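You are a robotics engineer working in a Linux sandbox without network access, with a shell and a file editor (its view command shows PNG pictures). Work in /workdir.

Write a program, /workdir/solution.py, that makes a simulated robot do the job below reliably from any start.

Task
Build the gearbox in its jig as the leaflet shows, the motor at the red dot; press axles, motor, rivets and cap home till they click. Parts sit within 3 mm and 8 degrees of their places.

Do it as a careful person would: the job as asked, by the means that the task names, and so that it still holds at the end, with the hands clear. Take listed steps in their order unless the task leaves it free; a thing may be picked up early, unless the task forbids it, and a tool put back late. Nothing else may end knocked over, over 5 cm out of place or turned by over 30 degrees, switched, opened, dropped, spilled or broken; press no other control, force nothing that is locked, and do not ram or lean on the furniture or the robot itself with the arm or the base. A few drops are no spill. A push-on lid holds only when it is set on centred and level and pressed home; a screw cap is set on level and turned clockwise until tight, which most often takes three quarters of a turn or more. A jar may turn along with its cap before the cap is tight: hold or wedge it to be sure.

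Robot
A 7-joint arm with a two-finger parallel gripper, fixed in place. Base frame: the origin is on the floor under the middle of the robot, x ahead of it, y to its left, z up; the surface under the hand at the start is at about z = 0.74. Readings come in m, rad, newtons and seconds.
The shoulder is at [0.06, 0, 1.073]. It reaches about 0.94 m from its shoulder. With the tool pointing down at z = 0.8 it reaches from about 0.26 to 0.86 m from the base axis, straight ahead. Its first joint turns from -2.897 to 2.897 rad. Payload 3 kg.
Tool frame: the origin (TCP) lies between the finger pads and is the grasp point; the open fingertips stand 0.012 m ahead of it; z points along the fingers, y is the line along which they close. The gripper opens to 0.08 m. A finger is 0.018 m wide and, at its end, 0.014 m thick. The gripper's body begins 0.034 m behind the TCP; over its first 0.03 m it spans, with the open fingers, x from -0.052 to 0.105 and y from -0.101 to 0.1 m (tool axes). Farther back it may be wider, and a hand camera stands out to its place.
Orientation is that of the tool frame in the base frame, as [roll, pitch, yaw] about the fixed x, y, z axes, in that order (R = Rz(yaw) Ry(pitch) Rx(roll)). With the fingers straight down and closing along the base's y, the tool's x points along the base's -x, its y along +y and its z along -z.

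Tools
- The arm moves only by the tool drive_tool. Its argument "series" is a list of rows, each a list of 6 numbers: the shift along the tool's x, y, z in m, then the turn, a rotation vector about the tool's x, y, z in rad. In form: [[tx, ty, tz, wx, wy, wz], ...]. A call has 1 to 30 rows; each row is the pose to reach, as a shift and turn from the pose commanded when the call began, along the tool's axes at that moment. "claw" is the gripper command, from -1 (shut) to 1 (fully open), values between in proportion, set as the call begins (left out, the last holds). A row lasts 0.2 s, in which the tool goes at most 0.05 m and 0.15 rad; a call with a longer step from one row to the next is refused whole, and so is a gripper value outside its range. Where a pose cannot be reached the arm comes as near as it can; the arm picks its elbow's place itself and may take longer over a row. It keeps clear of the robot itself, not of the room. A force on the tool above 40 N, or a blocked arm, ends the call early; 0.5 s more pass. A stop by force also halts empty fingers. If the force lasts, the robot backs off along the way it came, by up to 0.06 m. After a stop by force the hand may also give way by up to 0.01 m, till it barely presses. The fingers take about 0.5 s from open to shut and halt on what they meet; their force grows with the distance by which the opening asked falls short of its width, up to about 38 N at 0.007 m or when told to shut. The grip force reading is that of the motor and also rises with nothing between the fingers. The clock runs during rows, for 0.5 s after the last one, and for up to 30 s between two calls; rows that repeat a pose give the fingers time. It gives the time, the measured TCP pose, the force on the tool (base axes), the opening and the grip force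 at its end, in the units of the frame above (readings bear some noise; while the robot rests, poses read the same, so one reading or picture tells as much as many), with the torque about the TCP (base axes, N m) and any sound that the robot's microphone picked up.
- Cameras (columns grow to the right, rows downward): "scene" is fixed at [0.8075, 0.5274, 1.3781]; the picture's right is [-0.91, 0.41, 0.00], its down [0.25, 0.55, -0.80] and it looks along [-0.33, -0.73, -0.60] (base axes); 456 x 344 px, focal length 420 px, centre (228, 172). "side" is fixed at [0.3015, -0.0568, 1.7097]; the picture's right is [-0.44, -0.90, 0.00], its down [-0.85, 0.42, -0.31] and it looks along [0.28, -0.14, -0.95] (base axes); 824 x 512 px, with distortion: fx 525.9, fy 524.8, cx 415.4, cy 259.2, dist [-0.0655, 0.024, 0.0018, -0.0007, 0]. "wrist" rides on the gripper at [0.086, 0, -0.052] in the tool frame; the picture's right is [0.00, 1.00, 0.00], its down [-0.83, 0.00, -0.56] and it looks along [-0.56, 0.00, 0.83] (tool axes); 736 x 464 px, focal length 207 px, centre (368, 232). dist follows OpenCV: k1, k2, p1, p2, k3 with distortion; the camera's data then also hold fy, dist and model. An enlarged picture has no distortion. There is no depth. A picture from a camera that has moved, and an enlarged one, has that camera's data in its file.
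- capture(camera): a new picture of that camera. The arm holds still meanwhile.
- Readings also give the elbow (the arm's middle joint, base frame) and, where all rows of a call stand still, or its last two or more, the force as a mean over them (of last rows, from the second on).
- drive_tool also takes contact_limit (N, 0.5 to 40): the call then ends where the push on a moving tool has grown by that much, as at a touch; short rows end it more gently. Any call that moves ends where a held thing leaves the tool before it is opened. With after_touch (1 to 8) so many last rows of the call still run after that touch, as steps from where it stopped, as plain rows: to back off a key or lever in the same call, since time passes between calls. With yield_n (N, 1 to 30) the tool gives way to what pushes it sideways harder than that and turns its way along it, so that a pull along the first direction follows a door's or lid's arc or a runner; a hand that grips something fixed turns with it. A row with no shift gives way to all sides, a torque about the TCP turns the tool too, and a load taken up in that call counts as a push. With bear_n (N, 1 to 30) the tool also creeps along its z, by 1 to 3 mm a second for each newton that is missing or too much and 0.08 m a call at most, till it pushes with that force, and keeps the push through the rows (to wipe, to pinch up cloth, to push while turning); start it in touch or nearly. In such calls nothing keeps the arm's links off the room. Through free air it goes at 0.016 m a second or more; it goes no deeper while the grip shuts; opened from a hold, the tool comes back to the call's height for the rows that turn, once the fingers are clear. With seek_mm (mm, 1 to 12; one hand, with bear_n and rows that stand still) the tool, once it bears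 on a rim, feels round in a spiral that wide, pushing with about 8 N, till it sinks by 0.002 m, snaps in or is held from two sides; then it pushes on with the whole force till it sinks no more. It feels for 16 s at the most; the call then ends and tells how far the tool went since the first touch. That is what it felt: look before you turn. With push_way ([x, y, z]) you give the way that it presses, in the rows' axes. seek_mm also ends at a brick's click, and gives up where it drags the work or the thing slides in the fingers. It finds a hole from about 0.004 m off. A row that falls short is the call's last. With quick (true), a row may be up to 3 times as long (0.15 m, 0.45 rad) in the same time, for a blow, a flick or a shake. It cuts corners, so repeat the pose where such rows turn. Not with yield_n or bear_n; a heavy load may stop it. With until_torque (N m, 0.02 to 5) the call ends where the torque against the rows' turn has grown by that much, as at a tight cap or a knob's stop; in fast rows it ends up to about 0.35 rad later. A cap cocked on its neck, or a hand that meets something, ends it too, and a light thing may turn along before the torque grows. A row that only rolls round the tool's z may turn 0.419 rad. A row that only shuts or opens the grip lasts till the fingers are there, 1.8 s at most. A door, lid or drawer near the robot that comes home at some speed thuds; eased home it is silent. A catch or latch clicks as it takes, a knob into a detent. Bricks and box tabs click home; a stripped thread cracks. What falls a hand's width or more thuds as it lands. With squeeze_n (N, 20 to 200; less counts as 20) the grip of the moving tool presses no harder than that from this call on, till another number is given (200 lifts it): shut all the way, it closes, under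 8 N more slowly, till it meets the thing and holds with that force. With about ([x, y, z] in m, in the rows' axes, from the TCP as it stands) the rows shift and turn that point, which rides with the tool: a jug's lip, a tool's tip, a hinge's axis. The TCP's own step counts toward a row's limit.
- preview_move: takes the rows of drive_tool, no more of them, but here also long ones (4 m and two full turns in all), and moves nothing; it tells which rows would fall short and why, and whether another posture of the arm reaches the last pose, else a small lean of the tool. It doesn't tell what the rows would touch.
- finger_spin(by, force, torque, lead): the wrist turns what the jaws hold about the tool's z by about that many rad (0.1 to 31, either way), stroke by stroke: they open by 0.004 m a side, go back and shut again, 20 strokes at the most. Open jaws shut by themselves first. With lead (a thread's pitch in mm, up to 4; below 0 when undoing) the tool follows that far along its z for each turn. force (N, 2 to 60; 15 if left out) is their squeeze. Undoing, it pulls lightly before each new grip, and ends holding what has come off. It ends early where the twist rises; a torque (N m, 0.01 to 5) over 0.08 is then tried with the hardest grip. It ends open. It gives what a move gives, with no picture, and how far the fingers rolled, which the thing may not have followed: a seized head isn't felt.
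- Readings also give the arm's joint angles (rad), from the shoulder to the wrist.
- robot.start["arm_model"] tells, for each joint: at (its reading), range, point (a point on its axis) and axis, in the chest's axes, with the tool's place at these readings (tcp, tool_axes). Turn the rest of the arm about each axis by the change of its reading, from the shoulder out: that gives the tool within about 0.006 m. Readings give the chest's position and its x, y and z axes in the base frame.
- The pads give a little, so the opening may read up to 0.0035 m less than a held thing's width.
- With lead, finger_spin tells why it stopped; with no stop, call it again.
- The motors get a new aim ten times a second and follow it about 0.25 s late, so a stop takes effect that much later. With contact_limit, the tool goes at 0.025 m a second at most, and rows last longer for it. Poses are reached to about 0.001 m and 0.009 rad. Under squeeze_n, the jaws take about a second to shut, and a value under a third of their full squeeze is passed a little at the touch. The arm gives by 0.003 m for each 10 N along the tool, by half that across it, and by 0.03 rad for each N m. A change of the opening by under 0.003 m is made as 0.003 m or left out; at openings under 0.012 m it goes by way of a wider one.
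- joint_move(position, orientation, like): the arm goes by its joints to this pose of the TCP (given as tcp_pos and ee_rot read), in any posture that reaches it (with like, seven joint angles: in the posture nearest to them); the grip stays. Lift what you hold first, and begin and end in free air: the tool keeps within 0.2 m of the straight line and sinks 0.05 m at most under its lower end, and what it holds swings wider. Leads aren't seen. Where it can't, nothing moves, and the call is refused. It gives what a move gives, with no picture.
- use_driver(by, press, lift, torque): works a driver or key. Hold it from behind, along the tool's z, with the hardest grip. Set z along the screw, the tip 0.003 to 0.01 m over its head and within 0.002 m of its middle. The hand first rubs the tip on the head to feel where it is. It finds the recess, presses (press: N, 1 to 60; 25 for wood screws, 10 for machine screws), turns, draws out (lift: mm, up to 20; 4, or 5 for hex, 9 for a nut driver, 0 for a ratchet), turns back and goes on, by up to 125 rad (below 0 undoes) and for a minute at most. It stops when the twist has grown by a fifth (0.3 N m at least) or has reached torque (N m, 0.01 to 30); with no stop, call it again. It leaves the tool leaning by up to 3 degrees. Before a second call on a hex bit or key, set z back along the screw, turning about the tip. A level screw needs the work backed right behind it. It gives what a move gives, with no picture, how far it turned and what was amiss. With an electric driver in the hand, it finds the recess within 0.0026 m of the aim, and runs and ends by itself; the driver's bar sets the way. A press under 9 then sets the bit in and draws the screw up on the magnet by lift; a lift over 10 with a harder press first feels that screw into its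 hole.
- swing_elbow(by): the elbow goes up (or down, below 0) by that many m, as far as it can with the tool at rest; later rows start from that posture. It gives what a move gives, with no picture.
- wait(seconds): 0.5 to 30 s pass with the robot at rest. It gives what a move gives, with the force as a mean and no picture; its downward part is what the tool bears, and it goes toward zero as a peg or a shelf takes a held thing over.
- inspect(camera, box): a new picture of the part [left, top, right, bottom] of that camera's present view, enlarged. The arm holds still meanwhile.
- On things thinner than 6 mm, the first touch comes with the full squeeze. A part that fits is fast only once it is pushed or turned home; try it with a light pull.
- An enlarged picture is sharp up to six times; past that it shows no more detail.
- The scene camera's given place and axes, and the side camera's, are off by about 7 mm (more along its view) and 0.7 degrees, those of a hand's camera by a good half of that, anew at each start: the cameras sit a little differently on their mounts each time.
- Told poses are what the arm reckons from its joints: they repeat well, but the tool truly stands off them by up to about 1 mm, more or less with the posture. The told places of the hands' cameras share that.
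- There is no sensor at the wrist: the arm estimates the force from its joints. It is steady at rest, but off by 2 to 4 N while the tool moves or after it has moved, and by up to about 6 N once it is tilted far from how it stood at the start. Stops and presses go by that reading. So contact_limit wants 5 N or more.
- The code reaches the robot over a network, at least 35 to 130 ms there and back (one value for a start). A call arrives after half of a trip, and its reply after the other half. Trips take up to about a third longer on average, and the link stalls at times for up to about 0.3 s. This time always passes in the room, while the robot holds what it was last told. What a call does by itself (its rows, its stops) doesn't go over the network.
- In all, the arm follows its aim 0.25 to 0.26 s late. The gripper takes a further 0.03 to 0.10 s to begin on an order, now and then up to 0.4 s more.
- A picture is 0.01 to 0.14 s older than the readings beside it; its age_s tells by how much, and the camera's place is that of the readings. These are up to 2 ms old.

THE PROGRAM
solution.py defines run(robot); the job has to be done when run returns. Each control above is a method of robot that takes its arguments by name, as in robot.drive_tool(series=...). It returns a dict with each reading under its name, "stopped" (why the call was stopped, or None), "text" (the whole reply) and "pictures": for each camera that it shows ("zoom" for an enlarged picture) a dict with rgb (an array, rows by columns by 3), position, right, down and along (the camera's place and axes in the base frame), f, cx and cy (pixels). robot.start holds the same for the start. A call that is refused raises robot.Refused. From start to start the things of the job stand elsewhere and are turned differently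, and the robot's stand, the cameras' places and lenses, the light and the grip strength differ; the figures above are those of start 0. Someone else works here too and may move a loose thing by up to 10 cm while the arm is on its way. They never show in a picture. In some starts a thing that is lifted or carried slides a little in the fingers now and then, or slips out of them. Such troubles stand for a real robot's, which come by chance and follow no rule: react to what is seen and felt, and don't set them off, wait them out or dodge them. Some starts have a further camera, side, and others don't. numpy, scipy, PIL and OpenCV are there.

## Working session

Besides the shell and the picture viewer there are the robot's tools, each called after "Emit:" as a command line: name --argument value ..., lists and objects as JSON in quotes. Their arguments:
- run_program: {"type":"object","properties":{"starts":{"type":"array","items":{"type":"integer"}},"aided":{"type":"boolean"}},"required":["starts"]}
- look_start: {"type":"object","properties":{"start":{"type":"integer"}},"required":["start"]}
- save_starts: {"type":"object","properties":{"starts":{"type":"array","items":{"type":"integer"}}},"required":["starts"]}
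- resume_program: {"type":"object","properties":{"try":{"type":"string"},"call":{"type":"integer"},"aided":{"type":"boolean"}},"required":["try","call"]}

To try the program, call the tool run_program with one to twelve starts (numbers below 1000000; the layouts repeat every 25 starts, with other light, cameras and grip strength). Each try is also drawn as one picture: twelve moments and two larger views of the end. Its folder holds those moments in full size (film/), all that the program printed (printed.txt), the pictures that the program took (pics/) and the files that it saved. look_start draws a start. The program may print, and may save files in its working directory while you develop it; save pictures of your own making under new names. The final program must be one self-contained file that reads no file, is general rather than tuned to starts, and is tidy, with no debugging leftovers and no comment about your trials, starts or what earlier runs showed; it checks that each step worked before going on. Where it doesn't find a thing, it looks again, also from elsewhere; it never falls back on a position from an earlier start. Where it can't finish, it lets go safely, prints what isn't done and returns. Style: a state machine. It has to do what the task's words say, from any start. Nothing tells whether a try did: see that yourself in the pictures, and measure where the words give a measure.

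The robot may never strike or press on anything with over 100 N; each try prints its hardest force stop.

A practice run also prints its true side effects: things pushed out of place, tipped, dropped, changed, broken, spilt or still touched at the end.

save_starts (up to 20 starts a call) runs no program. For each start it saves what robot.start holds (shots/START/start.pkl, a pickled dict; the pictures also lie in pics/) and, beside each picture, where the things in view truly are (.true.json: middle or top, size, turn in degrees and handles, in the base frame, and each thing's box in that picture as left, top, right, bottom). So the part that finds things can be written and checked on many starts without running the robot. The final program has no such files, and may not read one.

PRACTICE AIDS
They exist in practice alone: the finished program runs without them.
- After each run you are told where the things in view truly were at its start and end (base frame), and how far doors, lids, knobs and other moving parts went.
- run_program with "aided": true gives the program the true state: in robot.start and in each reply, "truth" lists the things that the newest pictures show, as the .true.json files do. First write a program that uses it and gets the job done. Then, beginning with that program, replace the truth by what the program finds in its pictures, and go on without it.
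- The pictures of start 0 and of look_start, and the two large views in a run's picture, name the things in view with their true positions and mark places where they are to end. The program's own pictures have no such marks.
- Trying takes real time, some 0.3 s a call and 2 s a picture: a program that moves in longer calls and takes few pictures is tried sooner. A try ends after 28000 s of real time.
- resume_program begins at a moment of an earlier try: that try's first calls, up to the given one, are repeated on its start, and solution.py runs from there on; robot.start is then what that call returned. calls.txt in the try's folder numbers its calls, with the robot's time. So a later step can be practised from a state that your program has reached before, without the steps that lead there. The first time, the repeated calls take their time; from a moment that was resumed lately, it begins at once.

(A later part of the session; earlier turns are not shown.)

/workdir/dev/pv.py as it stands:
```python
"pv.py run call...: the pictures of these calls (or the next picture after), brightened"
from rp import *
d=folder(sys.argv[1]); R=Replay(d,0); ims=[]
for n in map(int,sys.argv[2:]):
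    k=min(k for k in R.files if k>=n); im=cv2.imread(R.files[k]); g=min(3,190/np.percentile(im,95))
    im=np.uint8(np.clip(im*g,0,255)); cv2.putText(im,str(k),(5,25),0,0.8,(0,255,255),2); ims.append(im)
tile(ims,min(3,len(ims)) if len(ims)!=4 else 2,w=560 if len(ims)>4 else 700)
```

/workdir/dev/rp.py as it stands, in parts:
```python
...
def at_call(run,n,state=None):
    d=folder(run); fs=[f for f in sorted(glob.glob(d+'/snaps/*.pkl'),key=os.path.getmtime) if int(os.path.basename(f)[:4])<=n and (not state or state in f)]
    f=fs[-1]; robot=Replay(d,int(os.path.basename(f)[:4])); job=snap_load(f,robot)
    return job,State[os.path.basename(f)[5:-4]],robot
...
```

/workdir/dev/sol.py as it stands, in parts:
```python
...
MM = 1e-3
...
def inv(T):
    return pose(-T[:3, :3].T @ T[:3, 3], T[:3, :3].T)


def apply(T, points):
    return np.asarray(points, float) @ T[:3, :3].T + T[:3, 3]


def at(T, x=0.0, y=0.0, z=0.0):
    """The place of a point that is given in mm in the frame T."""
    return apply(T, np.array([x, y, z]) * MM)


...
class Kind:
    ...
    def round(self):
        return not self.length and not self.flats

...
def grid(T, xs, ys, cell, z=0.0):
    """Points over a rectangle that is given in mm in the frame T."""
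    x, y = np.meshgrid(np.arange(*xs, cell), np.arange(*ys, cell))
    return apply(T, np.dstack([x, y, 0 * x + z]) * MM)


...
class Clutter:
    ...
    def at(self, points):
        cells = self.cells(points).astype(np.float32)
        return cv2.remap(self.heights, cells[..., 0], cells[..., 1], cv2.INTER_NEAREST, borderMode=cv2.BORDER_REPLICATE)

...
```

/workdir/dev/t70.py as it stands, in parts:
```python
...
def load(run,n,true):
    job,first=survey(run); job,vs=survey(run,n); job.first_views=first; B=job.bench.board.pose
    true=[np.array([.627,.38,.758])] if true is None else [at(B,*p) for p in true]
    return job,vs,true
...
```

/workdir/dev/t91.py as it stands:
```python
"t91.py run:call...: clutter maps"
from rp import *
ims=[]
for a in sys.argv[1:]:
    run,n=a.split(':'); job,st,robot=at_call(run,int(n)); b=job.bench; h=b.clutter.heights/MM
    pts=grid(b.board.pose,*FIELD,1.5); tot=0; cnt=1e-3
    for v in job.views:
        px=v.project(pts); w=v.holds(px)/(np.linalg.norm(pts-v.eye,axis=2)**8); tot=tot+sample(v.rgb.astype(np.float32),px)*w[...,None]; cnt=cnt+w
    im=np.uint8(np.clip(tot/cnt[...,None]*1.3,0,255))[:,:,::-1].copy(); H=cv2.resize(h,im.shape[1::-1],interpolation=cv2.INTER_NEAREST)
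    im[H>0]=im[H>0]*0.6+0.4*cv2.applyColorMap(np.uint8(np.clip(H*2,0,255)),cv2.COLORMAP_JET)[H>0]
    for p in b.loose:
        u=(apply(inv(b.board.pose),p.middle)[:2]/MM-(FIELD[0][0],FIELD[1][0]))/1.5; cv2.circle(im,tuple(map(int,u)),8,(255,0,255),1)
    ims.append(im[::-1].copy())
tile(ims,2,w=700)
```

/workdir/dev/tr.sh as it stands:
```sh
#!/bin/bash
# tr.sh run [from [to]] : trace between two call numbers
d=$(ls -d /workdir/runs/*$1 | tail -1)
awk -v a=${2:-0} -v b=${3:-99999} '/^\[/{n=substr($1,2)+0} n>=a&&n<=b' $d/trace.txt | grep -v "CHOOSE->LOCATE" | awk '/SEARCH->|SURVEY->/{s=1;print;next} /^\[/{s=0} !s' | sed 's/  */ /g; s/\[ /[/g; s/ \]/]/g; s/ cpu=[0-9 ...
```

Emit:
run_program --starts '[310,317,320,321,301,304,309,315]'

```text
start 310: the program ran to its end; ended at 1237 s after 732 calls; force stops 0; side effects: none; picture: runs/042_start310/film.png
truly, at the start (base frame, m): grey gear case middle [0.9, 0.278, 0.757], turned 50.0 degrees; white gear middle [0.656, 0.511, 0.758], turned -45.0 degrees; white gear middle [0.691, 0.476, 0.758], turned -45.0 degrees; white gear middle [0.727, 0.44, 0.758], turned -45.0 degrees; orange output gear middle [0.745, 0.355, 0.762], turned 40.0 degrees; long red sleeve middle [0.56, 0.538, 0.748], turned 144.0 degrees; middle yellow sleeve middle [0.495, 0.197, 0.746], turned 33.0 degrees; short blue sleeve middle [0.502, 0.372, 0.744], turned 133.0 degrees; blue top plate middle [0.655, 0.181, 0.75], turned -22.0 degrees; black feed roller middle [0.55, 0.311, 0.746], turned -81.0 degrees; small motor middle [0.54, 0.503, 0.748], turned 44.0 degrees; black push rivet middle [0.596, 0.6, 0.745], turned 25.0 degrees; black push rivet middle [0.774, 0.316, 0.751], turned -36.0 degrees; black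 push rivet middle [0.599, 0.362, 0.746], turned -99.0 degrees; black push rivet middle [0.493, 0.589, 0.745], turned -123.0 degrees; green shaft cap middle [0.803, 0.284, 0.75], turned -153.0 degrees
truly, at the end (base frame, m): grey gear case middle [0.44, 0.508, 0.765], turned -45.0 degrees; white gear middle [0.419, 0.529, 0.762], turned -14.0 degrees; white gear middle [0.436, 0.512, 0.766], turned 1.0 degrees; white gear middle [0.453, 0.495, 0.77], turned 2.0 degrees; orange output gear middle [0.47, 0.478, 0.787], turned 57.0 degrees; long red sleeve middle [0.419, 0.529, 0.773], turned -151.0 degrees; middle yellow sleeve middle [0.436, 0.512, 0.775], turned 105.0 degrees; short blue sleeve middle [0.453, 0.495, 0.777], turned 61.0 degrees; blue top plate middle [0.44, 0.508, 0.783], turned -45.0 degrees; black feed roller middle [0.47, 0.479, 0.791], turned -66.0 degrees; steel axle middle [0.453, 0.495, 0.769], turned 15.0 degrees; small motor middle [0.403, 0.545, 0.774], turned -44.0 degrees; black push rivet middle [0.412, 0.565, 0.784], turned -105.0 degrees; black push rivet middle [0.498, 0.48, 0.784], turned 0.0 degrees; black push rivet middle [0.468, 0.45, 0.784], turned -60.0 degrees; black push rivet middle [0.383, 0.535, 0.784], turned -165.0 degrees
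The gearbox is built.
built 20 cpu 202 MB 301 {'SEARCH': 2, 'LOCATE': 30, 'PICK': 33, 'PRESS': 11}

start 317: the program ran to its end; ended at 1293 s after 730 calls; force stops 0; side effects: none; picture: runs/042_start317/film.png
truly, at the start (base frame, m): grey gear case middle [0.447, -0.056, 0.757], turned 13.0 degrees; white gear middle [0.776, -0.067, 0.758], turned -89.0 degrees; white gear middle [0.777, -0.117, 0.758], turned -89.0 degrees; white gear middle [0.778, -0.167, 0.758], turned -89.0 degrees; orange output gear middle [0.781, -0.32, 0.762], turned 151.0 degrees; long red sleeve middle [0.688, -0.191, 0.754], turned 39.0 degrees; middle yellow sleeve middle [0.645, -0.281, 0.752], turned -14.0 degrees; short blue sleeve middle [0.694, -0.155, 0.75], turned 49.0 degrees; blue top plate middle [0.575, -0.255, 0.75], turned -92.0 degrees; black feed roller middle [0.471, -0.304, 0.746], turned 167.0 degrees; small motor middle [0.611, -0.084, 0.748], turned 77.0 degrees; black push rivet middle [0.616, -0.2, 0.745], turned 17.0 degrees; black push rivet middle [0.473, -0.24, 0.745], turned -103.0 degrees; black push rivet middle [0.858, -0.37, 0.745], turned -79.0 degrees; black push rivet middle [0.449, 0.107, 0.745], turned 150.0 degrees; green shaft cap middle [0.705, -0.368, 0.744], turned 49.0 degrees
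truly, at the end (base frame, m): grey gear case middle [0.62, 0.098, 0.765], turned -90.0 degrees; white gear middle [0.62, 0.128, 0.762], turned -44.0 degrees; white gear middle [0.62, 0.104, 0.766], turned -29.0 degrees; white gear middle [0.62, 0.08, 0.77], turned -29.0 degrees; orange output gear middle [0.62, 0.056, 0.786], turned -178.0 degrees; long red sleeve middle [0.62, 0.128, 0.773], turned 168.0 degrees; middle yellow sleeve middle [0.62, 0.104, 0.775], turned 56.0 degrees; short blue sleeve middle [0.62, 0.08, 0.777], turned 107.0 degrees; blue top plate middle [0.62, 0.098, 0.783], turned -90.0 degrees; black feed roller middle [0.471, -0.304, 0.746], turned 167.0 degrees; small motor middle [0.62, 0.151, 0.772], turned -90.0 degrees; black push rivet middle [0.641, 0.158, 0.784], turned -60.0 degrees; black push rivet middle [0.599, 0.037, 0.784], turned -130.0 degrees; black push rivet middle [0.858, -0.37, 0.745], turned -79.0 degrees; black push rivet middle [0.599, 0.158, 0.784], turned 177.0 degrees; green shaft cap middle [0.705, -0.368, 0.744], turned 49.0 degrees
Not built in: rivet, roller, cap
built 17 cpu 273 MB 312 {'SEARCH': 13, 'LOCATE': 32, 'PICK': 25, 'PRESS': 8}

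start 320: the program ran to its end; ended at 1316 s after 732 calls; force stops 0; side effects: none; picture: runs/042_start320/film.png
truly, at the start (base frame, m): grey gear case middle [0.342, 0.427, 0.757], turned 2.0 degrees; white gear middle [0.172, 0.785, 0.758], turned 0.0 degrees; white gear middle [0.222, 0.785, 0.758], turned 0.0 degrees; white gear middle [0.272, 0.785, 0.758], turned 0.0 degrees; orange output gear middle [0.358, 0.778, 0.762], turned -158.0 degrees; long red sleeve middle [0.06, 0.695, 0.748], turned -84.0 degrees; middle yellow sleeve middle [0.409, 0.697, 0.752], turned 68.0 degrees; blue top plate middle [0.366, 0.557, 0.75], turned -1.0 degrees; black feed roller middle [0.396, 0.732, 0.752], turned -80.0 degrees; small motor middle [0.113, 0.686, 0.748], turned 167.0 degrees; black push rivet middle [0.49, 0.665, 0.745], turned 33.0 degrees; black push rivet middle [0.229, 0.736, 0.751], turned 164.0 degrees; black push rivet middle [0.096, 0.804, 0.745], turned -2.0 degrees; black push rivet middle [0.482, 0.609, 0.745], turned -69.0 degrees; green shaft cap middle [0.471, 0.507, 0.744], turned 149.0 degrees; flux bottle middle [-0.167, 0.79, 0.773], turned 0.0 degrees
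truly, at the end (base frame, m): grey gear case middle [0.003, 0.62, 0.765], turned 0.0 degrees; white gear middle [-0.027, 0.621, 0.762], turned 72.0 degrees; white gear middle [-0.003, 0.62, 0.766], turned 75.0 degrees; white gear middle [0.021, 0.62, 0.77], turned 75.0 degrees; orange output gear middle [0.045, 0.62, 0.786], turned -133.0 degrees; long red sleeve middle [-0.027, 0.62, 0.773], turned -38.0 degrees; middle yellow sleeve middle [-0.003, 0.62, 0.775], turned 115.0 degrees; blue top plate middle [0.003, 0.621, 0.783], turned 0.0 degrees; black feed roller middle [0.045, 0.621, 0.791], turned -50.0 degrees; steel axle middle [0.021, 0.62, 0.769], turned 60.0 degrees; small motor middle [-0.05, 0.62, 0.772], turned 179.0 degrees; black push rivet middle [-0.057, 0.599, 0.784], turned -120.0 degrees; black push rivet middle [0.064, 0.599, 0.784], turned -61.0 degrees; black push rivet middle [-0.057, 0.641, 0.784], turned 121.0 degrees; black push rivet middle [0.064, 0.641, 0.784], turned 15.0 degrees; green shaft cap middle [0.045, 0.62, 0.802], turned -122.0 degrees
The gearbox is built.
built 20 cpu 211 MB 287 {'SEARCH': 1, 'LOCATE': 33, 'PICK': 36, 'PRESS': 10}

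start 321: the program ran to its end; ended at 1226 s after 747 calls; force stops 1, the hardest at 43 N; side effects: none; picture: runs/042_start321/film.png
truly, at the start (base frame, m): grey gear case middle [0.392, -0.026, 0.757], turned 55.0 degrees; white gear middle [0.775, -0.002, 0.758], turned -90.0 degrees; white gear middle [0.775, -0.052, 0.758], turned -90.0 degrees; white gear middle [0.775, -0.102, 0.758], turned -90.0 degrees; orange output gear middle [0.765, -0.221, 0.762], turned -27.0 degrees; long red sleeve middle [0.753, -0.32, 0.748], turned -159.0 degrees; middle yellow sleeve middle [0.722, 0.097, 0.746], turned -62.0 degrees; short blue sleeve middle [0.721, -0.272, 0.75], turned -77.0 degrees; blue top plate middle [0.514, -0.239, 0.75], turned -70.0 degrees; black feed roller middle [0.839, 0.175, 0.746], turned 105.0 degrees; small motor middle [0.73, -0.038, 0.754], turned -148.0 degrees; black push rivet middle [0.716, 0.184, 0.745], turned -160.0 degrees; black push rivet middle [0.69, 0.095, 0.745], turned 172.0 degrees; black push rivet middle [0.514, 0.024, 0.745], turned -126.0 degrees; black push rivet middle [0.6, -0.128, 0.745], turned 101.0 degrees; green shaft cap middle [0.686, -0.107, 0.75], turned 71.0 degrees
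truly, at the end (base frame, m): grey gear case middle [0.62, 0.148, 0.765], turned -90.0 degrees; white gear middle [0.62, 0.178, 0.762], turned -46.0 degrees; white gear middle [0.62, 0.154, 0.766], turned -53.0 degrees; white gear middle [0.62, 0.13, 0.77], turned -38.0 degrees; orange output gear middle [0.62, 0.106, 0.786], turned 13.0 degrees; long red sleeve middle [0.62, 0.178, 0.773], turned 24.0 degrees; middle yellow sleeve middle [0.62, 0.154, 0.775], turned -43.0 degrees; short blue sleeve middle [0.62, 0.13, 0.777], turned -26.0 degrees; blue top plate middle [0.62, 0.148, 0.783], turned -90.0 degrees; black feed roller middle [0.62, 0.106, 0.791], turned 135.0 degrees; steel axle middle [0.62, 0.13, 0.769], turned -45.0 degrees; small motor middle [0.62, 0.201, 0.772], turned 90.0 degrees; black push rivet middle [0.599, 0.209, 0.784], turned 162.0 degrees; black push rivet middle [0.641, 0.209, 0.784], turned 60.0 degrees; black push rivet middle [0.599, 0.088, 0.784], turned -125.0 degrees; black push rivet middle [0.641, 0.088, 0.784], turned 4.0 degrees
The gearbox is built.
built 20 cpu 176 MB 285 {'SEARCH': 1, 'LOCATE': 27, 'PICK': 32, 'PRESS': 11}

start 301: the program ran to its end; ended at 1160 s after 697 calls; force stops 0; side effects: none; picture: runs/042_start301/film.png
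truly, at the start (base frame, m): grey gear case middle [0.462, 0.252, 0.757], turned -137.0 degrees; white gear middle [0.656, 0.511, 0.758], turned -45.0 degrees; white gear middle [0.691, 0.476, 0.758], turned -45.0 degrees; white gear middle [0.727, 0.44, 0.758], turned -45.0 degrees; orange output gear middle [0.762, 0.405, 0.77], turned -45.0 degrees; long red sleeve middle [0.837, 0.356, 0.754], turned 160.0 degrees; middle yellow sleeve middle [0.633, 0.411, 0.752], turned -148.0 degrees; short blue sleeve middle [0.723, 0.324, 0.75], turned 23.0 degrees; blue top plate middle [0.71, 0.185, 0.75], turned -47.0 degrees; black feed roller middle [0.604, 0.181, 0.746], turned 57.0 degrees; small motor middle [0.584, 0.56, 0.748], turned -15.0 degrees; black push rivet middle [0.653, 0.147, 0.745], turned -164.0 degrees; black push rivet middle [0.536, 0.422, 0.746], turned -148.0 degrees; black push rivet middle [0.356, 0.448, 0.745], turned -130.0 degrees; black push rivet middle [0.591, 0.315, 0.745], turned -152.0 degrees; green shaft cap middle [0.86, 0.216, 0.744], turned 169.0 degrees
truly, at the end (base frame, m): grey gear case middle [0.441, 0.507, 0.765], turned -45.0 degrees; white gear middle [0.42, 0.528, 0.762], turned 15.0 degrees; white gear middle [0.437, 0.511, 0.766], turned 0.0 degrees; white gear middle [0.454, 0.494, 0.77], turned 30.0 degrees; orange output gear middle [0.471, 0.477, 0.787], turned -31.0 degrees; long red sleeve middle [0.42, 0.528, 0.773], turned -105.0 degrees; middle yellow sleeve middle [0.437, 0.511, 0.775], turned -75.0 degrees; short blue sleeve middle [0.454, 0.494, 0.777], turned 1.0 degrees; blue top plate middle [0.441, 0.507, 0.783], turned -45.0 degrees; black feed roller middle [0.471, 0.477, 0.791], turned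 86.0 degrees; steel axle middle [0.453, 0.495, 0.769], turned 15.0 degrees; small motor middle [0.403, 0.545, 0.772], turned 132.0 degrees; black push rivet middle [0.498, 0.479, 0.784], turned -30.0 degrees; black push rivet middle [0.413, 0.565, 0.784], turned 37.0 degrees; black push rivet middle [0.383, 0.535, 0.784], turned -44.0 degrees; black push rivet middle [0.469, 0.45, 0.784], turned -150.0 degrees
The gearbox is built.
built 20 cpu 189 MB 302 {'SEARCH': 2, 'LOCATE': 32, 'PICK': 34, 'PRESS': 10}

start 304: the program ran to its end; ended at 1078 s after 620 calls; force stops 0; side effects: none; picture: runs/042_start304/film.png
truly, at the start (base frame, m): grey gear case middle [0.337, 0.323, 0.757], turned 146.0 degrees; white gear middle [0.656, 0.511, 0.758], turned -45.0 degrees; white gear middle [0.691, 0.476, 0.758], turned -45.0 degrees; white gear middle [0.727, 0.44, 0.758], turned -45.0 degrees; orange output gear middle [0.796, 0.328, 0.762], turned 87.0 degrees; long red sleeve middle [0.535, 0.553, 0.748], turned 19.0 degrees; middle yellow sleeve middle [0.803, 0.189, 0.746], turned -141.0 degrees; short blue sleeve middle [0.593, 0.537, 0.744], turned 48.0 degrees; blue top plate middle [0.649, 0.152, 0.75], turned -41.0 degrees; black feed roller middle [0.816, 0.398, 0.751], turned 86.0 degrees; small motor middle [0.555, 0.381, 0.748], turned 83.0 degrees; black push rivet middle [0.841, 0.256, 0.745], turned 148.0 degrees; black push rivet middle [0.874, 0.267, 0.745], turned 89.0 degrees; black push rivet middle [0.544, 0.506, 0.745], turned -168.0 degrees; black push rivet middle [0.774, 0.444, 0.746], turned 46.0 degrees; green shaft cap middle [0.579, 0.309, 0.744], turned -35.0 degrees
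truly, at the end (base frame, m): grey gear case middle [0.44, 0.508, 0.765], turned -45.0 degrees; white gear middle [0.419, 0.529, 0.762], turned 15.0 degrees; white gear middle [0.436, 0.512, 0.766], turned 15.0 degrees; white gear middle [0.453, 0.495, 0.77], turned 14.0 degrees; orange output gear middle [0.47, 0.478, 0.787], turned 97.0 degrees; long red sleeve middle [0.419, 0.529, 0.773], turned 72.0 degrees; middle yellow sleeve middle [0.436, 0.512, 0.775], turned -104.0 degrees; short blue sleeve middle [0.453, 0.495, 0.777], turned 6.0 degrees; blue top plate middle [0.44, 0.508, 0.783], turned -45.0 degrees; black feed roller middle [0.469, 0.479, 0.791], turned 136.0 degrees; steel axle middle [0.453, 0.495, 0.769], turned 15.0 degrees; small motor middle [0.403, 0.545, 0.772], turned 135.0 degrees; black push rivet middle [0.383, 0.536, 0.784], turned -91.0 degrees; black push rivet middle [0.498, 0.48, 0.784], turned -30.0 degrees; black push rivet middle [0.412, 0.566, 0.784], turned 108.0 degrees; black push rivet middle [0.468, 0.45, 0.784], turned -88.0 degrees
The gearbox is built.
built 20 cpu 179 MB 247 {'SEARCH': 0, 'LOCATE': 26, 'PICK': 30, 'PRESS': 10}

start 309: the program ran to its end; ended at 1688 s after 933 calls; force stops 9, the hardest at 40 N; side effects: none; picture: runs/042_start309/film.png
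truly, at the start (base frame, m): grey gear case middle [0.464, 0.002, 0.757], turned 43.0 degrees; white gear middle [0.775, -0.003, 0.758], turned -90.0 degrees; white gear middle [0.775, -0.053, 0.758], turned -90.0 degrees; white gear middle [0.775, -0.103, 0.758], turned -90.0 degrees; orange output gear middle [0.754, -0.189, 0.762], turned 112.0 degrees; long red sleeve middle [0.829, 0.167, 0.748], turned -61.0 degrees; middle yellow sleeve middle [0.639, -0.335, 0.746], turned -90.0 degrees; short blue sleeve middle [0.529, 0.105, 0.744], turned -28.0 degrees; blue top plate middle [0.452, -0.194, 0.75], turned -98.0 degrees; black feed roller middle [0.723, -0.276, 0.752], turned -83.0 degrees; small motor middle [0.726, 0.034, 0.752], turned 90.0 degrees; black push rivet middle [0.567, -0.289, 0.745], turned -7.0 degrees; black push rivet middle [0.528, -0.195, 0.745], turned 155.0 degrees; black push rivet middle [0.478, -0.292, 0.745], turned -83.0 degrees; black push rivet middle [0.778, 0.12, 0.745], turned -102.0 degrees; green shaft cap middle [0.707, 0.08, 0.744], turned 60.0 degrees
truly, at the end (base frame, m): grey gear case middle [0.62, 0.148, 0.765], turned -90.0 degrees; white gear middle [0.621, 0.178, 0.762], turned -45.0 degrees; white gear middle [0.621, 0.154, 0.766], turned -45.0 degrees; white gear middle [0.62, 0.13, 0.77], turned -52.0 degrees; orange output gear middle [0.62, 0.106, 0.786], turned 157.0 degrees; long red sleeve middle [0.62, 0.178, 0.773], turned 90.0 degrees; middle yellow sleeve middle [0.621, 0.154, 0.775], turned 45.0 degrees; blue top plate middle [0.621, 0.148, 0.783], turned -90.0 degrees; black feed roller middle [0.62, 0.106, 0.791], turned -23.0 degrees; steel axle middle [0.62, 0.13, 0.769], turned -45.0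 degrees; small motor middle [0.62, 0.201, 0.772], turned 91.0 degrees; black push rivet middle [0.599, 0.087, 0.784], turned -105.0 degrees; black push rivet middle [0.641, 0.208, 0.784], turned 7.0 degrees; black push rivet middle [0.641, 0.087, 0.784], turned -73.0 degrees; black push rivet middle [0.599, 0.208, 0.784], turned 75.0 degrees; green shaft cap middle [0.62, 0.106, 0.802], turned 62.0 degrees
The gearbox is built.
built 20 cpu 275 MB 313 {'SEARCH': 8, 'LOCATE': 41, 'PICK': 43, 'PRESS': 10}

start 315: the program ran to its end; ended at 1206 s after 706 calls; force stops 0; side effects: none; picture: runs/042_start315/film.png
truly, at the start (base frame, m): grey gear case middle [0.49, 0.358, 0.757], turned -167.0 degrees; white gear middle [0.656, 0.582, 0.758], turned -45.0 degrees; white gear middle [0.691, 0.546, 0.758], turned -45.0 degrees; white gear middle [0.727, 0.511, 0.758], turned -45.0 degrees; orange output gear middle [0.82, 0.416, 0.762], turned 11.0 degrees; long red sleeve middle [0.577, 0.406, 0.748], turned -52.0 degrees; middle yellow sleeve middle [0.745, 0.419, 0.752], turned 108.0 degrees; short blue sleeve middle [0.421, 0.451, 0.744], turned -61.0 degrees; blue top plate middle [0.638, 0.267, 0.75], turned -49.0 degrees; black feed roller middle [0.694, 0.305, 0.746], turned -39.0 degrees; small motor middle [0.569, 0.549, 0.751], turned 135.0 degrees; black push rivet middle [0.663, 0.238, 0.754], turned 26.0 degrees; black push rivet middle [0.789, 0.247, 0.745], turned -82.0 degrees; black push rivet middle [0.666, 0.119, 0.745], turned 48.0 degrees; black push rivet middle [0.678, 0.472, 0.751], turned -83.0 degrees; green shaft cap middle [0.622, 0.385, 0.744], turned 73.0 degrees
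truly, at the end (base frame, m): grey gear case middle [0.44, 0.579, 0.765], turned -45.0 degrees; white gear middle [0.419, 0.6, 0.762], turned -16.0 degrees; white gear middle [0.436, 0.583, 0.766], turned 30.0 degrees; white gear middle [0.453, 0.566, 0.77], turned 29.0 degrees; orange output gear middle [0.469, 0.549, 0.787], turned 37.0 degrees; long red sleeve middle [0.419, 0.6, 0.773], turned 49.0 degrees; middle yellow sleeve middle [0.436, 0.583, 0.775], turned -174.0 degrees; short blue sleeve middle [0.453, 0.566, 0.777], turned -118.0 degrees; blue top plate middle [0.44, 0.579, 0.783], turned -45.0 degrees; black feed roller middle [0.469, 0.549, 0.791], turned -24.0 degrees; steel axle middle [0.453, 0.566, 0.769], turned -2.0 degrees; small motor middle [0.403, 0.616, 0.772], turned 136.0 degrees; black push rivet middle [0.412, 0.636, 0.784], turned 16.0 degrees; black push rivet middle [0.468, 0.521, 0.784], turned -90.0 degrees; black push rivet middle [0.498, 0.551, 0.784], turned -180.0 degrees; black push rivet middle [0.383, 0.607, 0.784], turned -165.0 degrees
The gearbox is built.
built 20 cpu 229 MB 299 {'SEARCH': 2, 'LOCATE': 32, 'PICK': 34, 'PRESS': 10}
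```

```bash
cd /workdir; python dev/an.py 042_start317 | cut -c1-700 | sed -n '/blue sleeve/,$p'; W=420 dev/tr.sh 042_start317 | grep "SEARCH->\|SURVEY->\|VERIFY" | sed 's/b=.*t[0-9]* //' | grep -o "^\[[0-9]*\] [A-Z>-]*\|rivet\[[^;]*" | cut -c1-30 | tr '\n' ' '; echo; python dev/an.py 042_start310 | grep motor | cut -c1-400
```

```text
405 blue sleeve: L405(.81 t0) seat0.2,0/0 SEARCH425 SEARCH443 
461 plate: L461(.86 t0) seat0.2,0/0 
481 rivet: L481(.82 t90) holder8.0,52/38 L499(.75 t0) seat0.3,0/0 P16 * L525(.82 t89) lying11.1,1/0 L540(.78 t90) seat5.7,50/40 C(0.1 1.4 0.5 ) home0.3,0/0 P18 * L576(.79 t90) seat5.4,50/40 C(0.1 1.3 0.1) home0.3,0/0 P18 * SEARCH610 L628( t90)>SEARCH SEARCH628 L646( t90)>SEARCH SEARCH646 SEARCH667 L685(.77 t90) noplan L689( t90)>CHOOSE L689( t90)>SEARCH SEARCH689 L707(.80 t90) noplan L711( t90)>CHOOSE L711( t90)>SEARCH SEARCH711 SEARCH729
[0] SURVEY->CHOOSE rivet[4 -108 5].63 rivet[41 -251 6 [22] CHOOSE->VERIFY [22] VERIFY->CHOOSE [22] SEARCH->CHOOSE [40] CHOOSE->VERIFY [40] VERIFY->CHOOSE [40] SEARCH->CHOOSE [58] CHOOSE->VERIFY [58] VERIFY->CHOOSE [315] SEARCH->CHOOSE rivet[4 -108 5].63 rivet[41 -251 6].58 rivet[-306 -268 6].54 rivet[180 132 5].07 fix=[-3.88 [347] SEARCH->CHOOSE rivet[4 -108 5].63 rivet[41 -251 6].58 rivet[-306 -268 6].54 rivet[179 131 6].08 fix=[-3.88 [425] CHOOSE->VERIFY [425] VERIFY->CHOOSE [425] SEARCH->CHOOSE rivet[4 -108 5].63 rivet[41 -251 6].58 rivet[-306 -268 6].54 rivet[180 132 5].04 fix=[-3.88 [443] CHOOSE->VERIFY [443] VERIFY->CHOOSE [443] SEARCH->CHOOSE rivet[4 -108 5].63 rivet[41 -251 6].58 rivet[-306 -268 6].54 rivet[179 130 6].03 fix=[-3.88 [461] CHOOSE->VERIFY [461] VERIFY->CHOOSE [610] SEARCH->CHOOSE rivet[180 132 4].01 fix=[-3.88 [628] SEARCH->CHOOSE rivet[180 133 3].01 fix=[-3.88 [646] SEARCH->CHOOSE [667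] SEARCH->CHOOSE rivet[172 125 13].00 fix=[-3.8 [689] SEARCH->CHOOSE rivet[170 121 11].16 fix=[-3.8 [711] SEARCH->CHOOSE [729] SEARCH->FINISH 
253 motor: L253(.70 t90) lying9.5,4/4 L268(.75 t90) holder6.1,48/42 L286(.60 t0) seat0.7,0/0 C(0.0 0.9 0.4 ) home0.9,0/0 P34 C(0.0 0.8 0.4) home0.9,0/0 P34 
```

```bash
cd /workdir && python dev/an.py 042_start309 042_start321 | cut -c1-520 | grep -E "==|SEARCH|x |noplan|pick|POP|THUD|BLOCK|aside"; for r in 309 321; do grep -n "the force on the tool" runs/042_start$r/trace.txt | grep -v contact_limit | cut -c1-160; done
```

```text
== 042_start309 
155 white gear: L155(.80 t0) seat0.6,0/0 L175(.80 t0) seat0.6,0/0 L195(.78 t0) seat0.6,0/0 CARRY206>SEARCH SEARCH207 SEARCH225 L243(.80 t0) seat0.6,0/0 
263 output gear: L263(.74 t0) seat0.0,0/0 CARRY274>SEARCH SEARCH276 L294(.75 t0) seat0.0,0/0 
314 motor: L314(.75 t106) lying9.6,8/9 CARRY325>SEARCH SEARCH326 L344(.70 t90) lying15.9,12/12 L359(.74 t90) holder6.2,48/42 L377(.62 t0) seat0.8,0/0 C(0.0 1.4 0.7) home0.9,0/0 P18 * 
473 rivet: L473(.72 t90) aside11.4,4/4 CARRY484>SEARCH SEARCH486 
528 rivet: L528(.70 t180) lying12.2,38/37 pick532>LOCATE[row 29: the for gap=15.4] L538(.74 t180) lying12.3,38/37 pick545>LOCATE[row 29: the for row 6: the forc gap=15.1] L551(.75 t180) lying14.1,16/59 pick555>LOCATE[row 11: the for row 13: the for gap=15.4] L560(.74 t180) lying14.7,38/37 pick564>LOCATE[ gap=15.7] L570( t180)>SEARCH SEARCH570 L591(.73 t180) lying11.6,25/50 pick595>LOCATE[ gap=13.7] L600(.74 t180) lying13.9,34/41 pick608>LOCATE[row 19: the for gap=12.9] L613(.73 t180) lying14.1,25/50 pick621>LOCATE[
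== 042_start321 
231 motor: L231(.73 t89) lying9.6,0/1 L246(.72 t89) seat5.3,30/59 A258(h.64 d3.2 r10 g.77) x x x x x x x L326(.63 t0) seat0.7,0/0 C(0.0 1.0 0.3) home0.9,0/0 P35 C(0.2 1.1 0.3) home0.9,0/0 P17 * 
455 plate: L455(.86 t0) seat0.2,4/4 A471(h.20 d0.2 r18 g.65) L478(.33 t18)>SEARCH SEARCH482 L500(.86 t0) seat1.4,0/0 
374:    #538 ['claw=-0.6125'] row 29: the force on the tool  p=[749.1 158.1 790.1] F=[1. 1. 3.] 
380:    #546 ['claw=-0.6125'] row 29: the force on the tool  p=[748.1 160.1 796.4] F=[ 2. -1.  4.] 
382:    #551 ['claw=-0.6125'] row 6: the force on the tool   p=[747.6 161.4 796.3] F=[-0. -2.  5.] 
387:    #556 ['claw=-0.6125'] row 11: the force on the tool  p=[750.6 161.8 791.6] F=[1. 0. 4.] 
389:    #560 ['claw=-0.6125'] row 13: the force on the tool  p=[750.6 161.9 791.7] F=[0. 1. 2.] 
414:    #609 ['claw=-0.6125'] row 19: the force on the tool  p=[750.  160.3 796.3] F=[-2.  1.  2.] 
430:    #635 ['claw=-0.6125'] row 29: the force on the tool  p=[747.8 160.1 796.3] F=[ 0. -1.  4.] 
442:    #667 ['claw=-0.6028395625725816'] row 14: the force on the tool  p=[748.5 157.2 792.4] F=[0. 0. 2.] 
444:    #671 ['claw=-0.6028395625725816'] row 16: the force on the tool  p=[749.  158.2 792.7] F=[-0.  1.  2.] 
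389:    #467 [] row 19: the force on the tool  p=[625.6  91.3 834.8] F=[ 1. -6.  3.] 
```

```bash
cd /workdir && python dev/an.py 042_start309 528 800 | cut -c1-1100; W=200 dev/tr.sh 042_start309 528 552 | cut -c1-200; cd dev; python pv.py 042_start309 530 532 535 542 597 662
```

```text
== 042_start309 
528 rivet: L528(.70 t180) lying12.2,38/37 pick532>LOCATE[row 29: the for gap=15.4] L538(.74 t180) lying12.3,38/37 pick545>LOCATE[row 29: the for row 6: the forc gap=15.1] L551(.75 t180) lying14.1,16/59 pick555>LOCATE[row 11: the for row 13: the for gap=15.4] L560(.74 t180) lying14.7,38/37 pick564>LOCATE[ gap=15.7] L570( t180)>SEARCH SEARCH570 L591(.73 t180) lying11.6,25/50 pick595>LOCATE[ gap=13.7] L600(.74 t180) lying13.9,34/41 pick608>LOCATE[row 19: the for gap=12.9] L613(.73 t180) lying14.1,25/50 pick621>LOCATE[ gap=13.4] L626(.72 t180) lying14.8,38/37 pick634>LOCATE[row 29: the for gap=14.3] L640( t180)>SEARCH SEARCH640 L662(.72 t180) aside12.0,8/8 pick666>LOCATE[row 14: the for row 16: the for gap=15.4] L671(.74 t180) aside12.2,8/8 L686(.77 t180) lying9.8,48/27 L701(.75 t90) holder7.6,50/40 L722(.65 t0) seat0.3,0/0 P19 * L745(.78 t90) seat5.7,50/40 C(0.0 1.2 0.3) home0.3,0/0 P16 * L783(.78 t90) lying10.9,0/0 CARRY794>SEARCH SEARCH796
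[528] LOCATE->PLAN rivet b=[-288.18 29.26 8.01] t180 t=890
 identify rivet score=0.70 d=[0.12 0.46 -0.53] tilt=180
[532] PLAN->PICK rivet b=[-288.18 29.26 8.01] t180 goal=lying cost=12.2 w=9.5 rough=False tilt 38->37 lift=20.7 mid=[-3.54 0. 7.13] t=890
[532] PICK->LOCATE rivet b=[-288.18 29.26 8.01] t180 gap=15.4 t=913
 #534 ['claw=-0.6125'] p=[748.4 159.1 789.3] F=[-7. 0. 19.] 
 #537 joint_move None q=[-0.14 0.15 0.09 2.19 -0.01 0.8 0.01]
 #538 ['claw=-0.6125'] row 29: the force on the tool p=[749.1 158.1 790.1] F=[1. 1. 3.] 
[538] LOCATE->PLAN rivet b=[-287.89 29.28 8.24] t180 t=925
 #541 joint_move None q=[-0.12 0.15 0.06 2.19 -0.01 0.81 0.]
 identify rivet score=0.74 d=[0.02 -0.29 0.23] tilt=180
[545] PLAN->PICK rivet b=[-287.89 29.28 8.24] t180 goal=lying cost=12.3 w=9.5 rough=False tilt 38->37 lift=20.7 mid=[-3.54 0. 7.13] t=925
[545] PICK->LOCATE rivet b=[-287.89 29.28 8.24] t180 gap=15.1 t=949
 #546 ['claw=-0.6125'] row 29: the force on the tool p=[748.1 160.1 796.4] F=[2. -1. 4.] 
 #549 joint_move None q=[-0.04 0.15 -0.02 2.19 0.01 0.8 -0.]
 #551 ['claw=-0.6125'] row 6: the force on the tool p=[747.6 161.4 796.3] F=[-0. -2. 5.] 
[551] LOCATE->PLAN rivet b=[-287.77 29.33 8.01] t180 t=959
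 identify rivet score=0.75 d=[0.06 -0.12 -0.37] tilt=180
```

View /workdir/m.png

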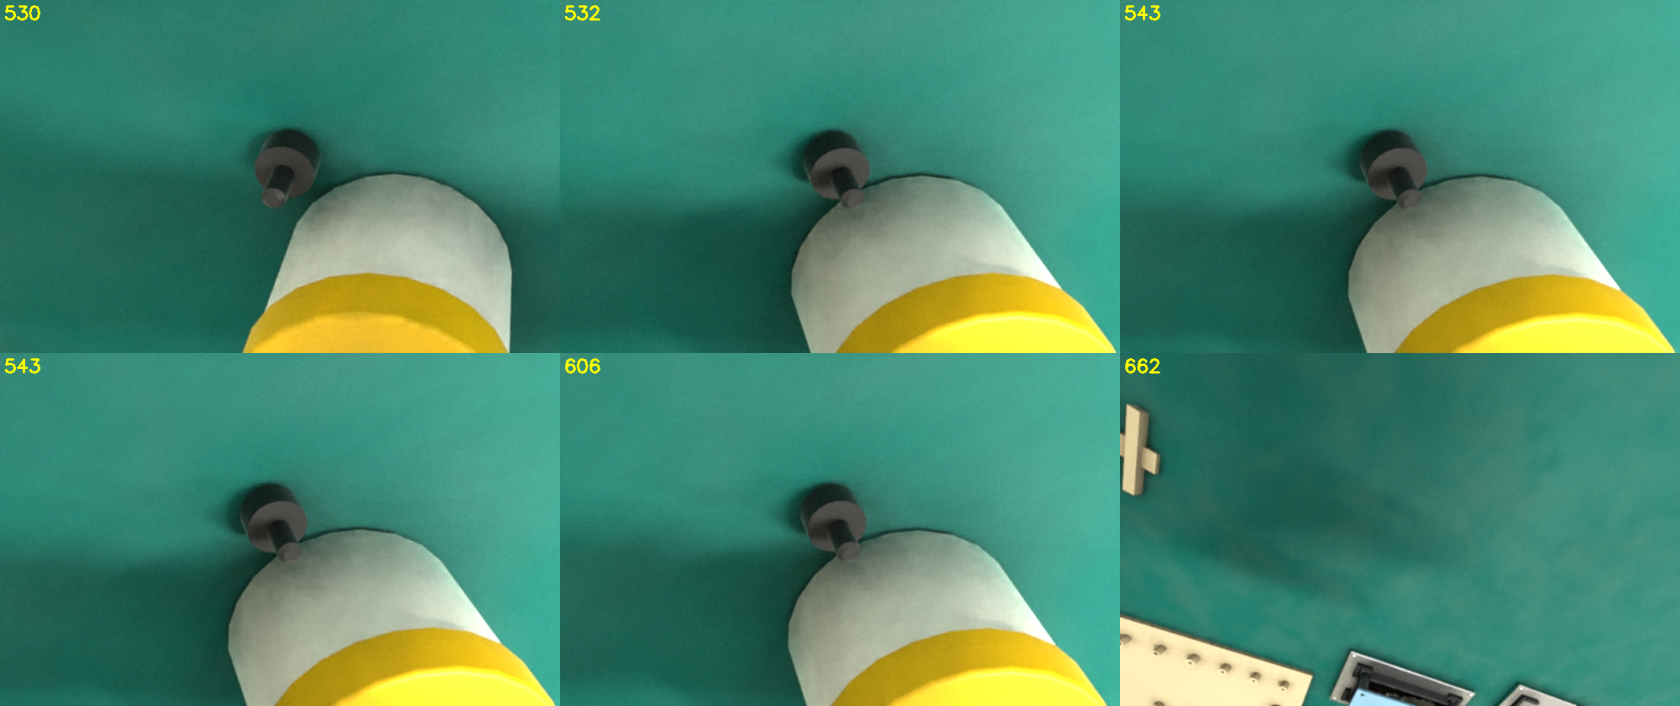

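```bash
cd /workdir/dev && python - <<'EOF'
import json,glob
seen={}
for f in sorted(glob.glob('/workdir/shots/*/pics/*.true.json')+glob.glob('/workdir/shots/*/*.true.json')):
    j=json.load(open(f))
    for t in (j if isinstance(j,list) else j.get('things',[])):
        n=t.get('name')
        if n not in seen: seen[n]=t
for n,t in seen.items():
    if not any(k in n for k in('gear','sleeve','rivet','axle','motor','cap','roller','plate')): print({k:v for k,v in t.items() if k!='box'})
EOF
cat > t95.py <<'EOF'
from rp import *
np.set_printoptions(linewidth=200)
for a in sys.argv[1:]:
    run,n=a.split(':'); job,st,robot=at_call(run,int(n)); b=job.bench
    P=grid(b.field,(-344,-270),(20,100),4); print(a); print((b.clutter.at(P)/MM).round().astype(int)[::-1])
print(apply(inv(b.field),(0.77,0.183,0.761))/MM)
EOF
python t95.py 042_start309:532
```

```text
042_start309:532
[[ 0  0  0  0  0  0  0  0  0  0  0  0  0  0  0  0  0  0  0]
 [ 0  0  0  0  0  0  0  0  0  0  0  0  0  0  0  0  0  0  0]
 [ 0  0  0 12 18  0  0  0  0  0  0  0  0  0  0  0  0  0  0]
 [ 0  6 12 18 24 24 30  0  0  0  0  0  0  0  0  0  0  0  0]
 [ 0 12 18 24 30 30 36 36  0  0  0  0  0  0  0  0  0  0  0]
 [ 0 12 24 24 30 36 36 42 42  0  0  0  0  0  0  0  0  0  0]
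 [ 0 12 24 30 36 42 42 42 48 48  0  0  0  0  0  0  0  0  0]
 [ 0  6 24 36 42 42 48 48 48 48 48  0  0  0  0  0  0  0  0]
 [ 0  0 30 36 42 48 48 54 54 54 54  0  0  0  0  0  0  0  0]
 [ 0  0  0 42 48 48 54 54 54 60 60  0  0  0  0  0  0  0  0]
 [ 0  0  0  0  0 54  0  0 60  0  0  0  0  0  0  0  0  0  0]
 [ 0  0  0  0  0  0  0  0  0  0  0  0  0  0  0  0  0  0  0]
 [ 0  0  0  0  0  0  0  0  0  0  0  0  0  0  0  0  0  0  0]
 [ 0  0  0  0  0  0  0  0  0  0  0  0  0  0  0  0  0  0  0]
 [ 0  0  0  0  0  0  0  0  0  0  0  0  0  0  0  0  0  0  0]
 [ 0  0  0  0  0  0  0  0  0  0  0  0  0  0  0  0  0  0  0]
 [ 0  0  0  0  0  0  0  0  0  0  0  0  0  0  0  0  0  0  0]
 [ 0  0  0  0  0  0  0  0  0  0  0  0  0  0  0  0  0  0  0]
 [ 0  0  0  0  0  0  0  0  0  0  0  0  0  0  0  0  0  0  0]
 [ 0  0  0  0  0  0  0  0  0  0  0  0  0  0  0  0  0  0  0]]
[-310.734   49.324   21.937]
```

```bash
cd /workdir/dev && sed -i 's/^    ims.append(im\[::-1\].copy())/    im=im[::-1].copy(); ims.append(cv2.resize(im[int(os.environ.get("Y0",0)):int(os.environ.get("Y1",999)),int(os.environ.get("X0",0)):int(os.environ.get("X1",999))],None,fx=3,fy=3) if "X0" in os.environ else im)/; s/b.board.pose/b.field/g; s/tile(ims,2,w=700)/tile(ims,3 if len(ims)>2 else 2,w=500 if len(ims)>2 else 700)/' t91.py && X0=80 X1=260 Y0=70 Y1=200 python t91.py 042_start309:100 042_start309:243 042_start309:344 042_start309:532 042_start309:600 042_start309:671
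```

```text
(no output)
```

View /workdir/m.png

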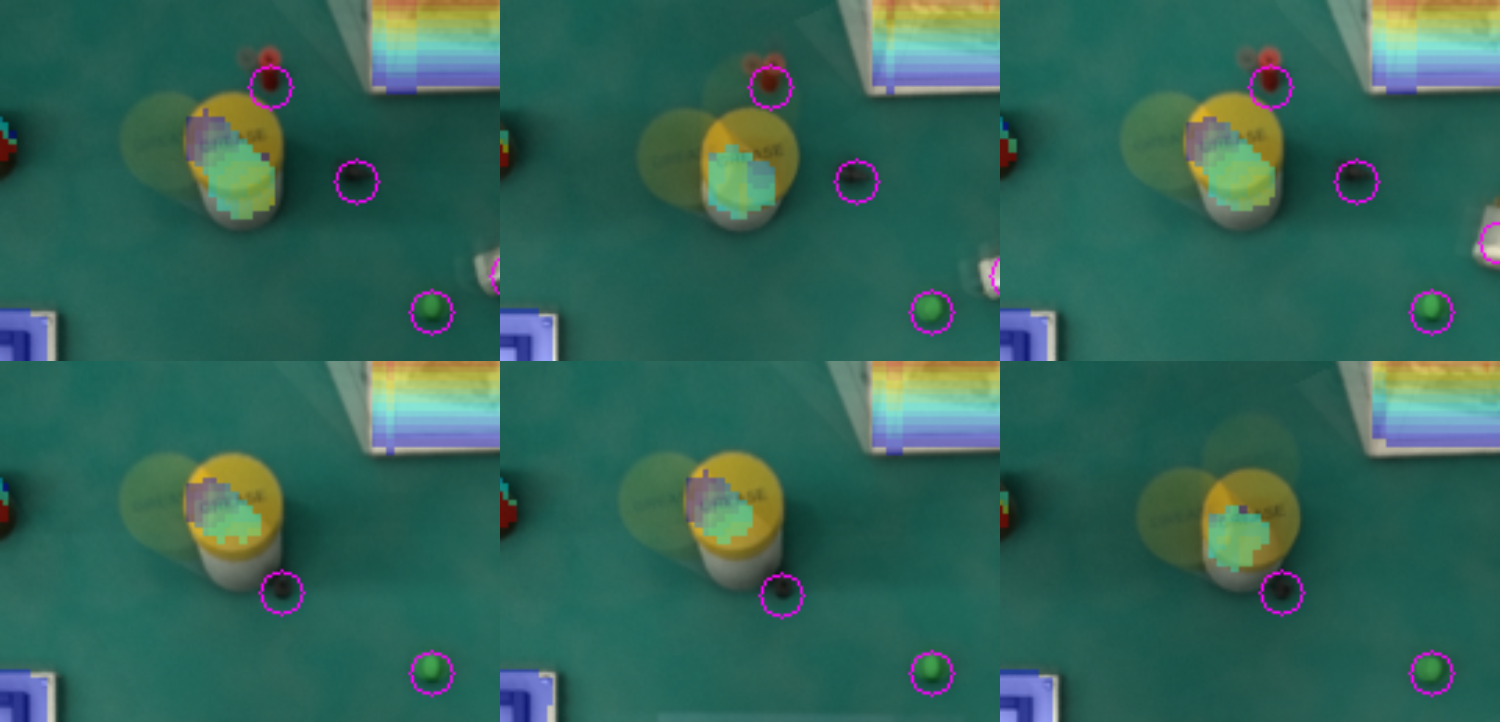

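```bash
cd /workdir && cat dev/truth.py | head -30; python - <<'EOF'
import json,glob,collections
S=collections.defaultdict(dict)
for f in sorted(glob.glob('/workdir/shots/**/*.true.json',recursive=True)):
    j=json.load(open(f))
    L=j if isinstance(j,list) else next(v for v in j.values() if isinstance(v,list))
    for t in L:
        n=t.get('name') or t.get('what') or list(t.values())[0]
        if 'pot' in n or 'bottle' in n: S[n][f.split('/')[3]]=t
for n,d in S.items():
    print(n,len(d),collections.Counter(str(t.get('size')) for t in d.values())); print(list(d.values())[0])
EOF
sed -n 1,75p src/b_shape.py
```

```text
import json,numpy as np
def things(s):
    seen={}
    for c in ['side','scene','wrist']:
        try: d=json.load(open(f'/workdir/shots/{s%25}/pics/000_{c}.true.json'))
        except: continue
        for t in d['things']: seen[(t['name'],tuple(t['centre']))]=t
    return list(seen.values())
def board(s):
    g=[t for t in things(s) if t['name']=='white gear']; a=np.radians(g[0]['yaw']); c=np.mean([t['centre'][:2] for t in g],0)
    R=np.array([[np.cos(a),-np.sin(a)],[np.sin(a),np.cos(a)]]); return c-R@[-.075,.055],a,R
# ---------------------------------------------------------------- solids

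def circle(count):
    angles = np.arange(count) * 2 * math.pi / count
    return np.column_stack([np.cos(angles), np.sin(angles), 0 * angles])


class Shape:
    """A rigid body made of upright cones and prisms. Sizes are given in mm and kept in m."""

    def __init__(self, spacing=1.5, *colours):
        self.spacing = spacing * MM
        self.brush = colours
        self.colours = []
        self.cones = []
        self.prisms = []
        self.outlines = []
        self.blocks = []
        self.points = np.zeros((0, 3))
        self.tangents = np.zeros((0, 3))

    def paint(self, *colours):
        """Sets the colours in which the next blocks may show."""
        self.brush = colours
        return self

    def _block(self, corners):
        self.blocks.append(np.array(corners) * MM)
        self.colours.append(self.brush)

    def _add(self, points, tangents):
        self.points = np.vstack([self.points, points])
        self.tangents = np.vstack([self.tangents, tangents])
        return self

    def ring(self, r, z, x=0.0, y=0.0):
        radial = circle(max(12, int(2 * math.pi * r * MM / self.spacing)))
        return self._add((radial * r + (x, y, z)) * MM, np.cross(EZ, radial))

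    def line(self, a, b):
        a, b = np.array(a) * MM, np.array(b) * MM
        n = max(1, int(distance(a, b) / self.spacing))
        t = (np.arange(n)[:, None] + 0.5) / n
        return self._add(a + t * (b - a), np.tile(unit(b - a), (n, 1)))

    def cone(self, r, z0, z1, x=0.0, y=0.0, r1=None, rims=(True, True), outline=True):
        r1 = r if r1 is None else r1
        self.cones.append(np.array([x, y, r, r1, z0, z1]) * MM)
        if outline:
            self.outlines.append((*self.cones[-1], 1.0))
        self._block(np.vstack([circle(20) * r + (x, y, z0), circle(20) * r1 + (x, y, z1)]))
        for drawn, radius, z in zip(rims, (r, r1), (z0, z1)):
            if drawn:
                self.ring(radius, z, x, y)
        return self

    def prism(self, corners, z0, z1, rims=(True, True), uprights=None):
        """Corners run counter-clockwise; uprights lists those whose upright edge shows."""
        corners = np.array(corners, float)
        following = np.roll(corners, -1, axis=0)
        normals = unit(np.column_stack([following[:, 1] - corners[:, 1], corners[:, 0] - following[:, 0]]))
        normals = np.vstack([np.column_stack([normals, 0 * normals[:, 0]]), -EZ, EZ])
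        offsets = np.r_[(normals[:-2, :2] * corners).sum(1), -z0, z1] * MM
        self.prisms.append((normals, offsets))
        self._block([(*corner, z) for z in (z0, z1) for corner in corners])
        for i, (a, b) in enumerate(zip(corners, following)):
            for drawn, z in zip(rims, (z0, z1)):
                if drawn:
                    self.line((*a, z), (*b, z))
            if uprights is None or i in uprights:
                self.line((*a, z0), (*a, z1))
        return self

    def box(self, xs, ys, zs, **options):
        (x0, x1), (y0, y1) = sorted(xs), sorted(ys)
```

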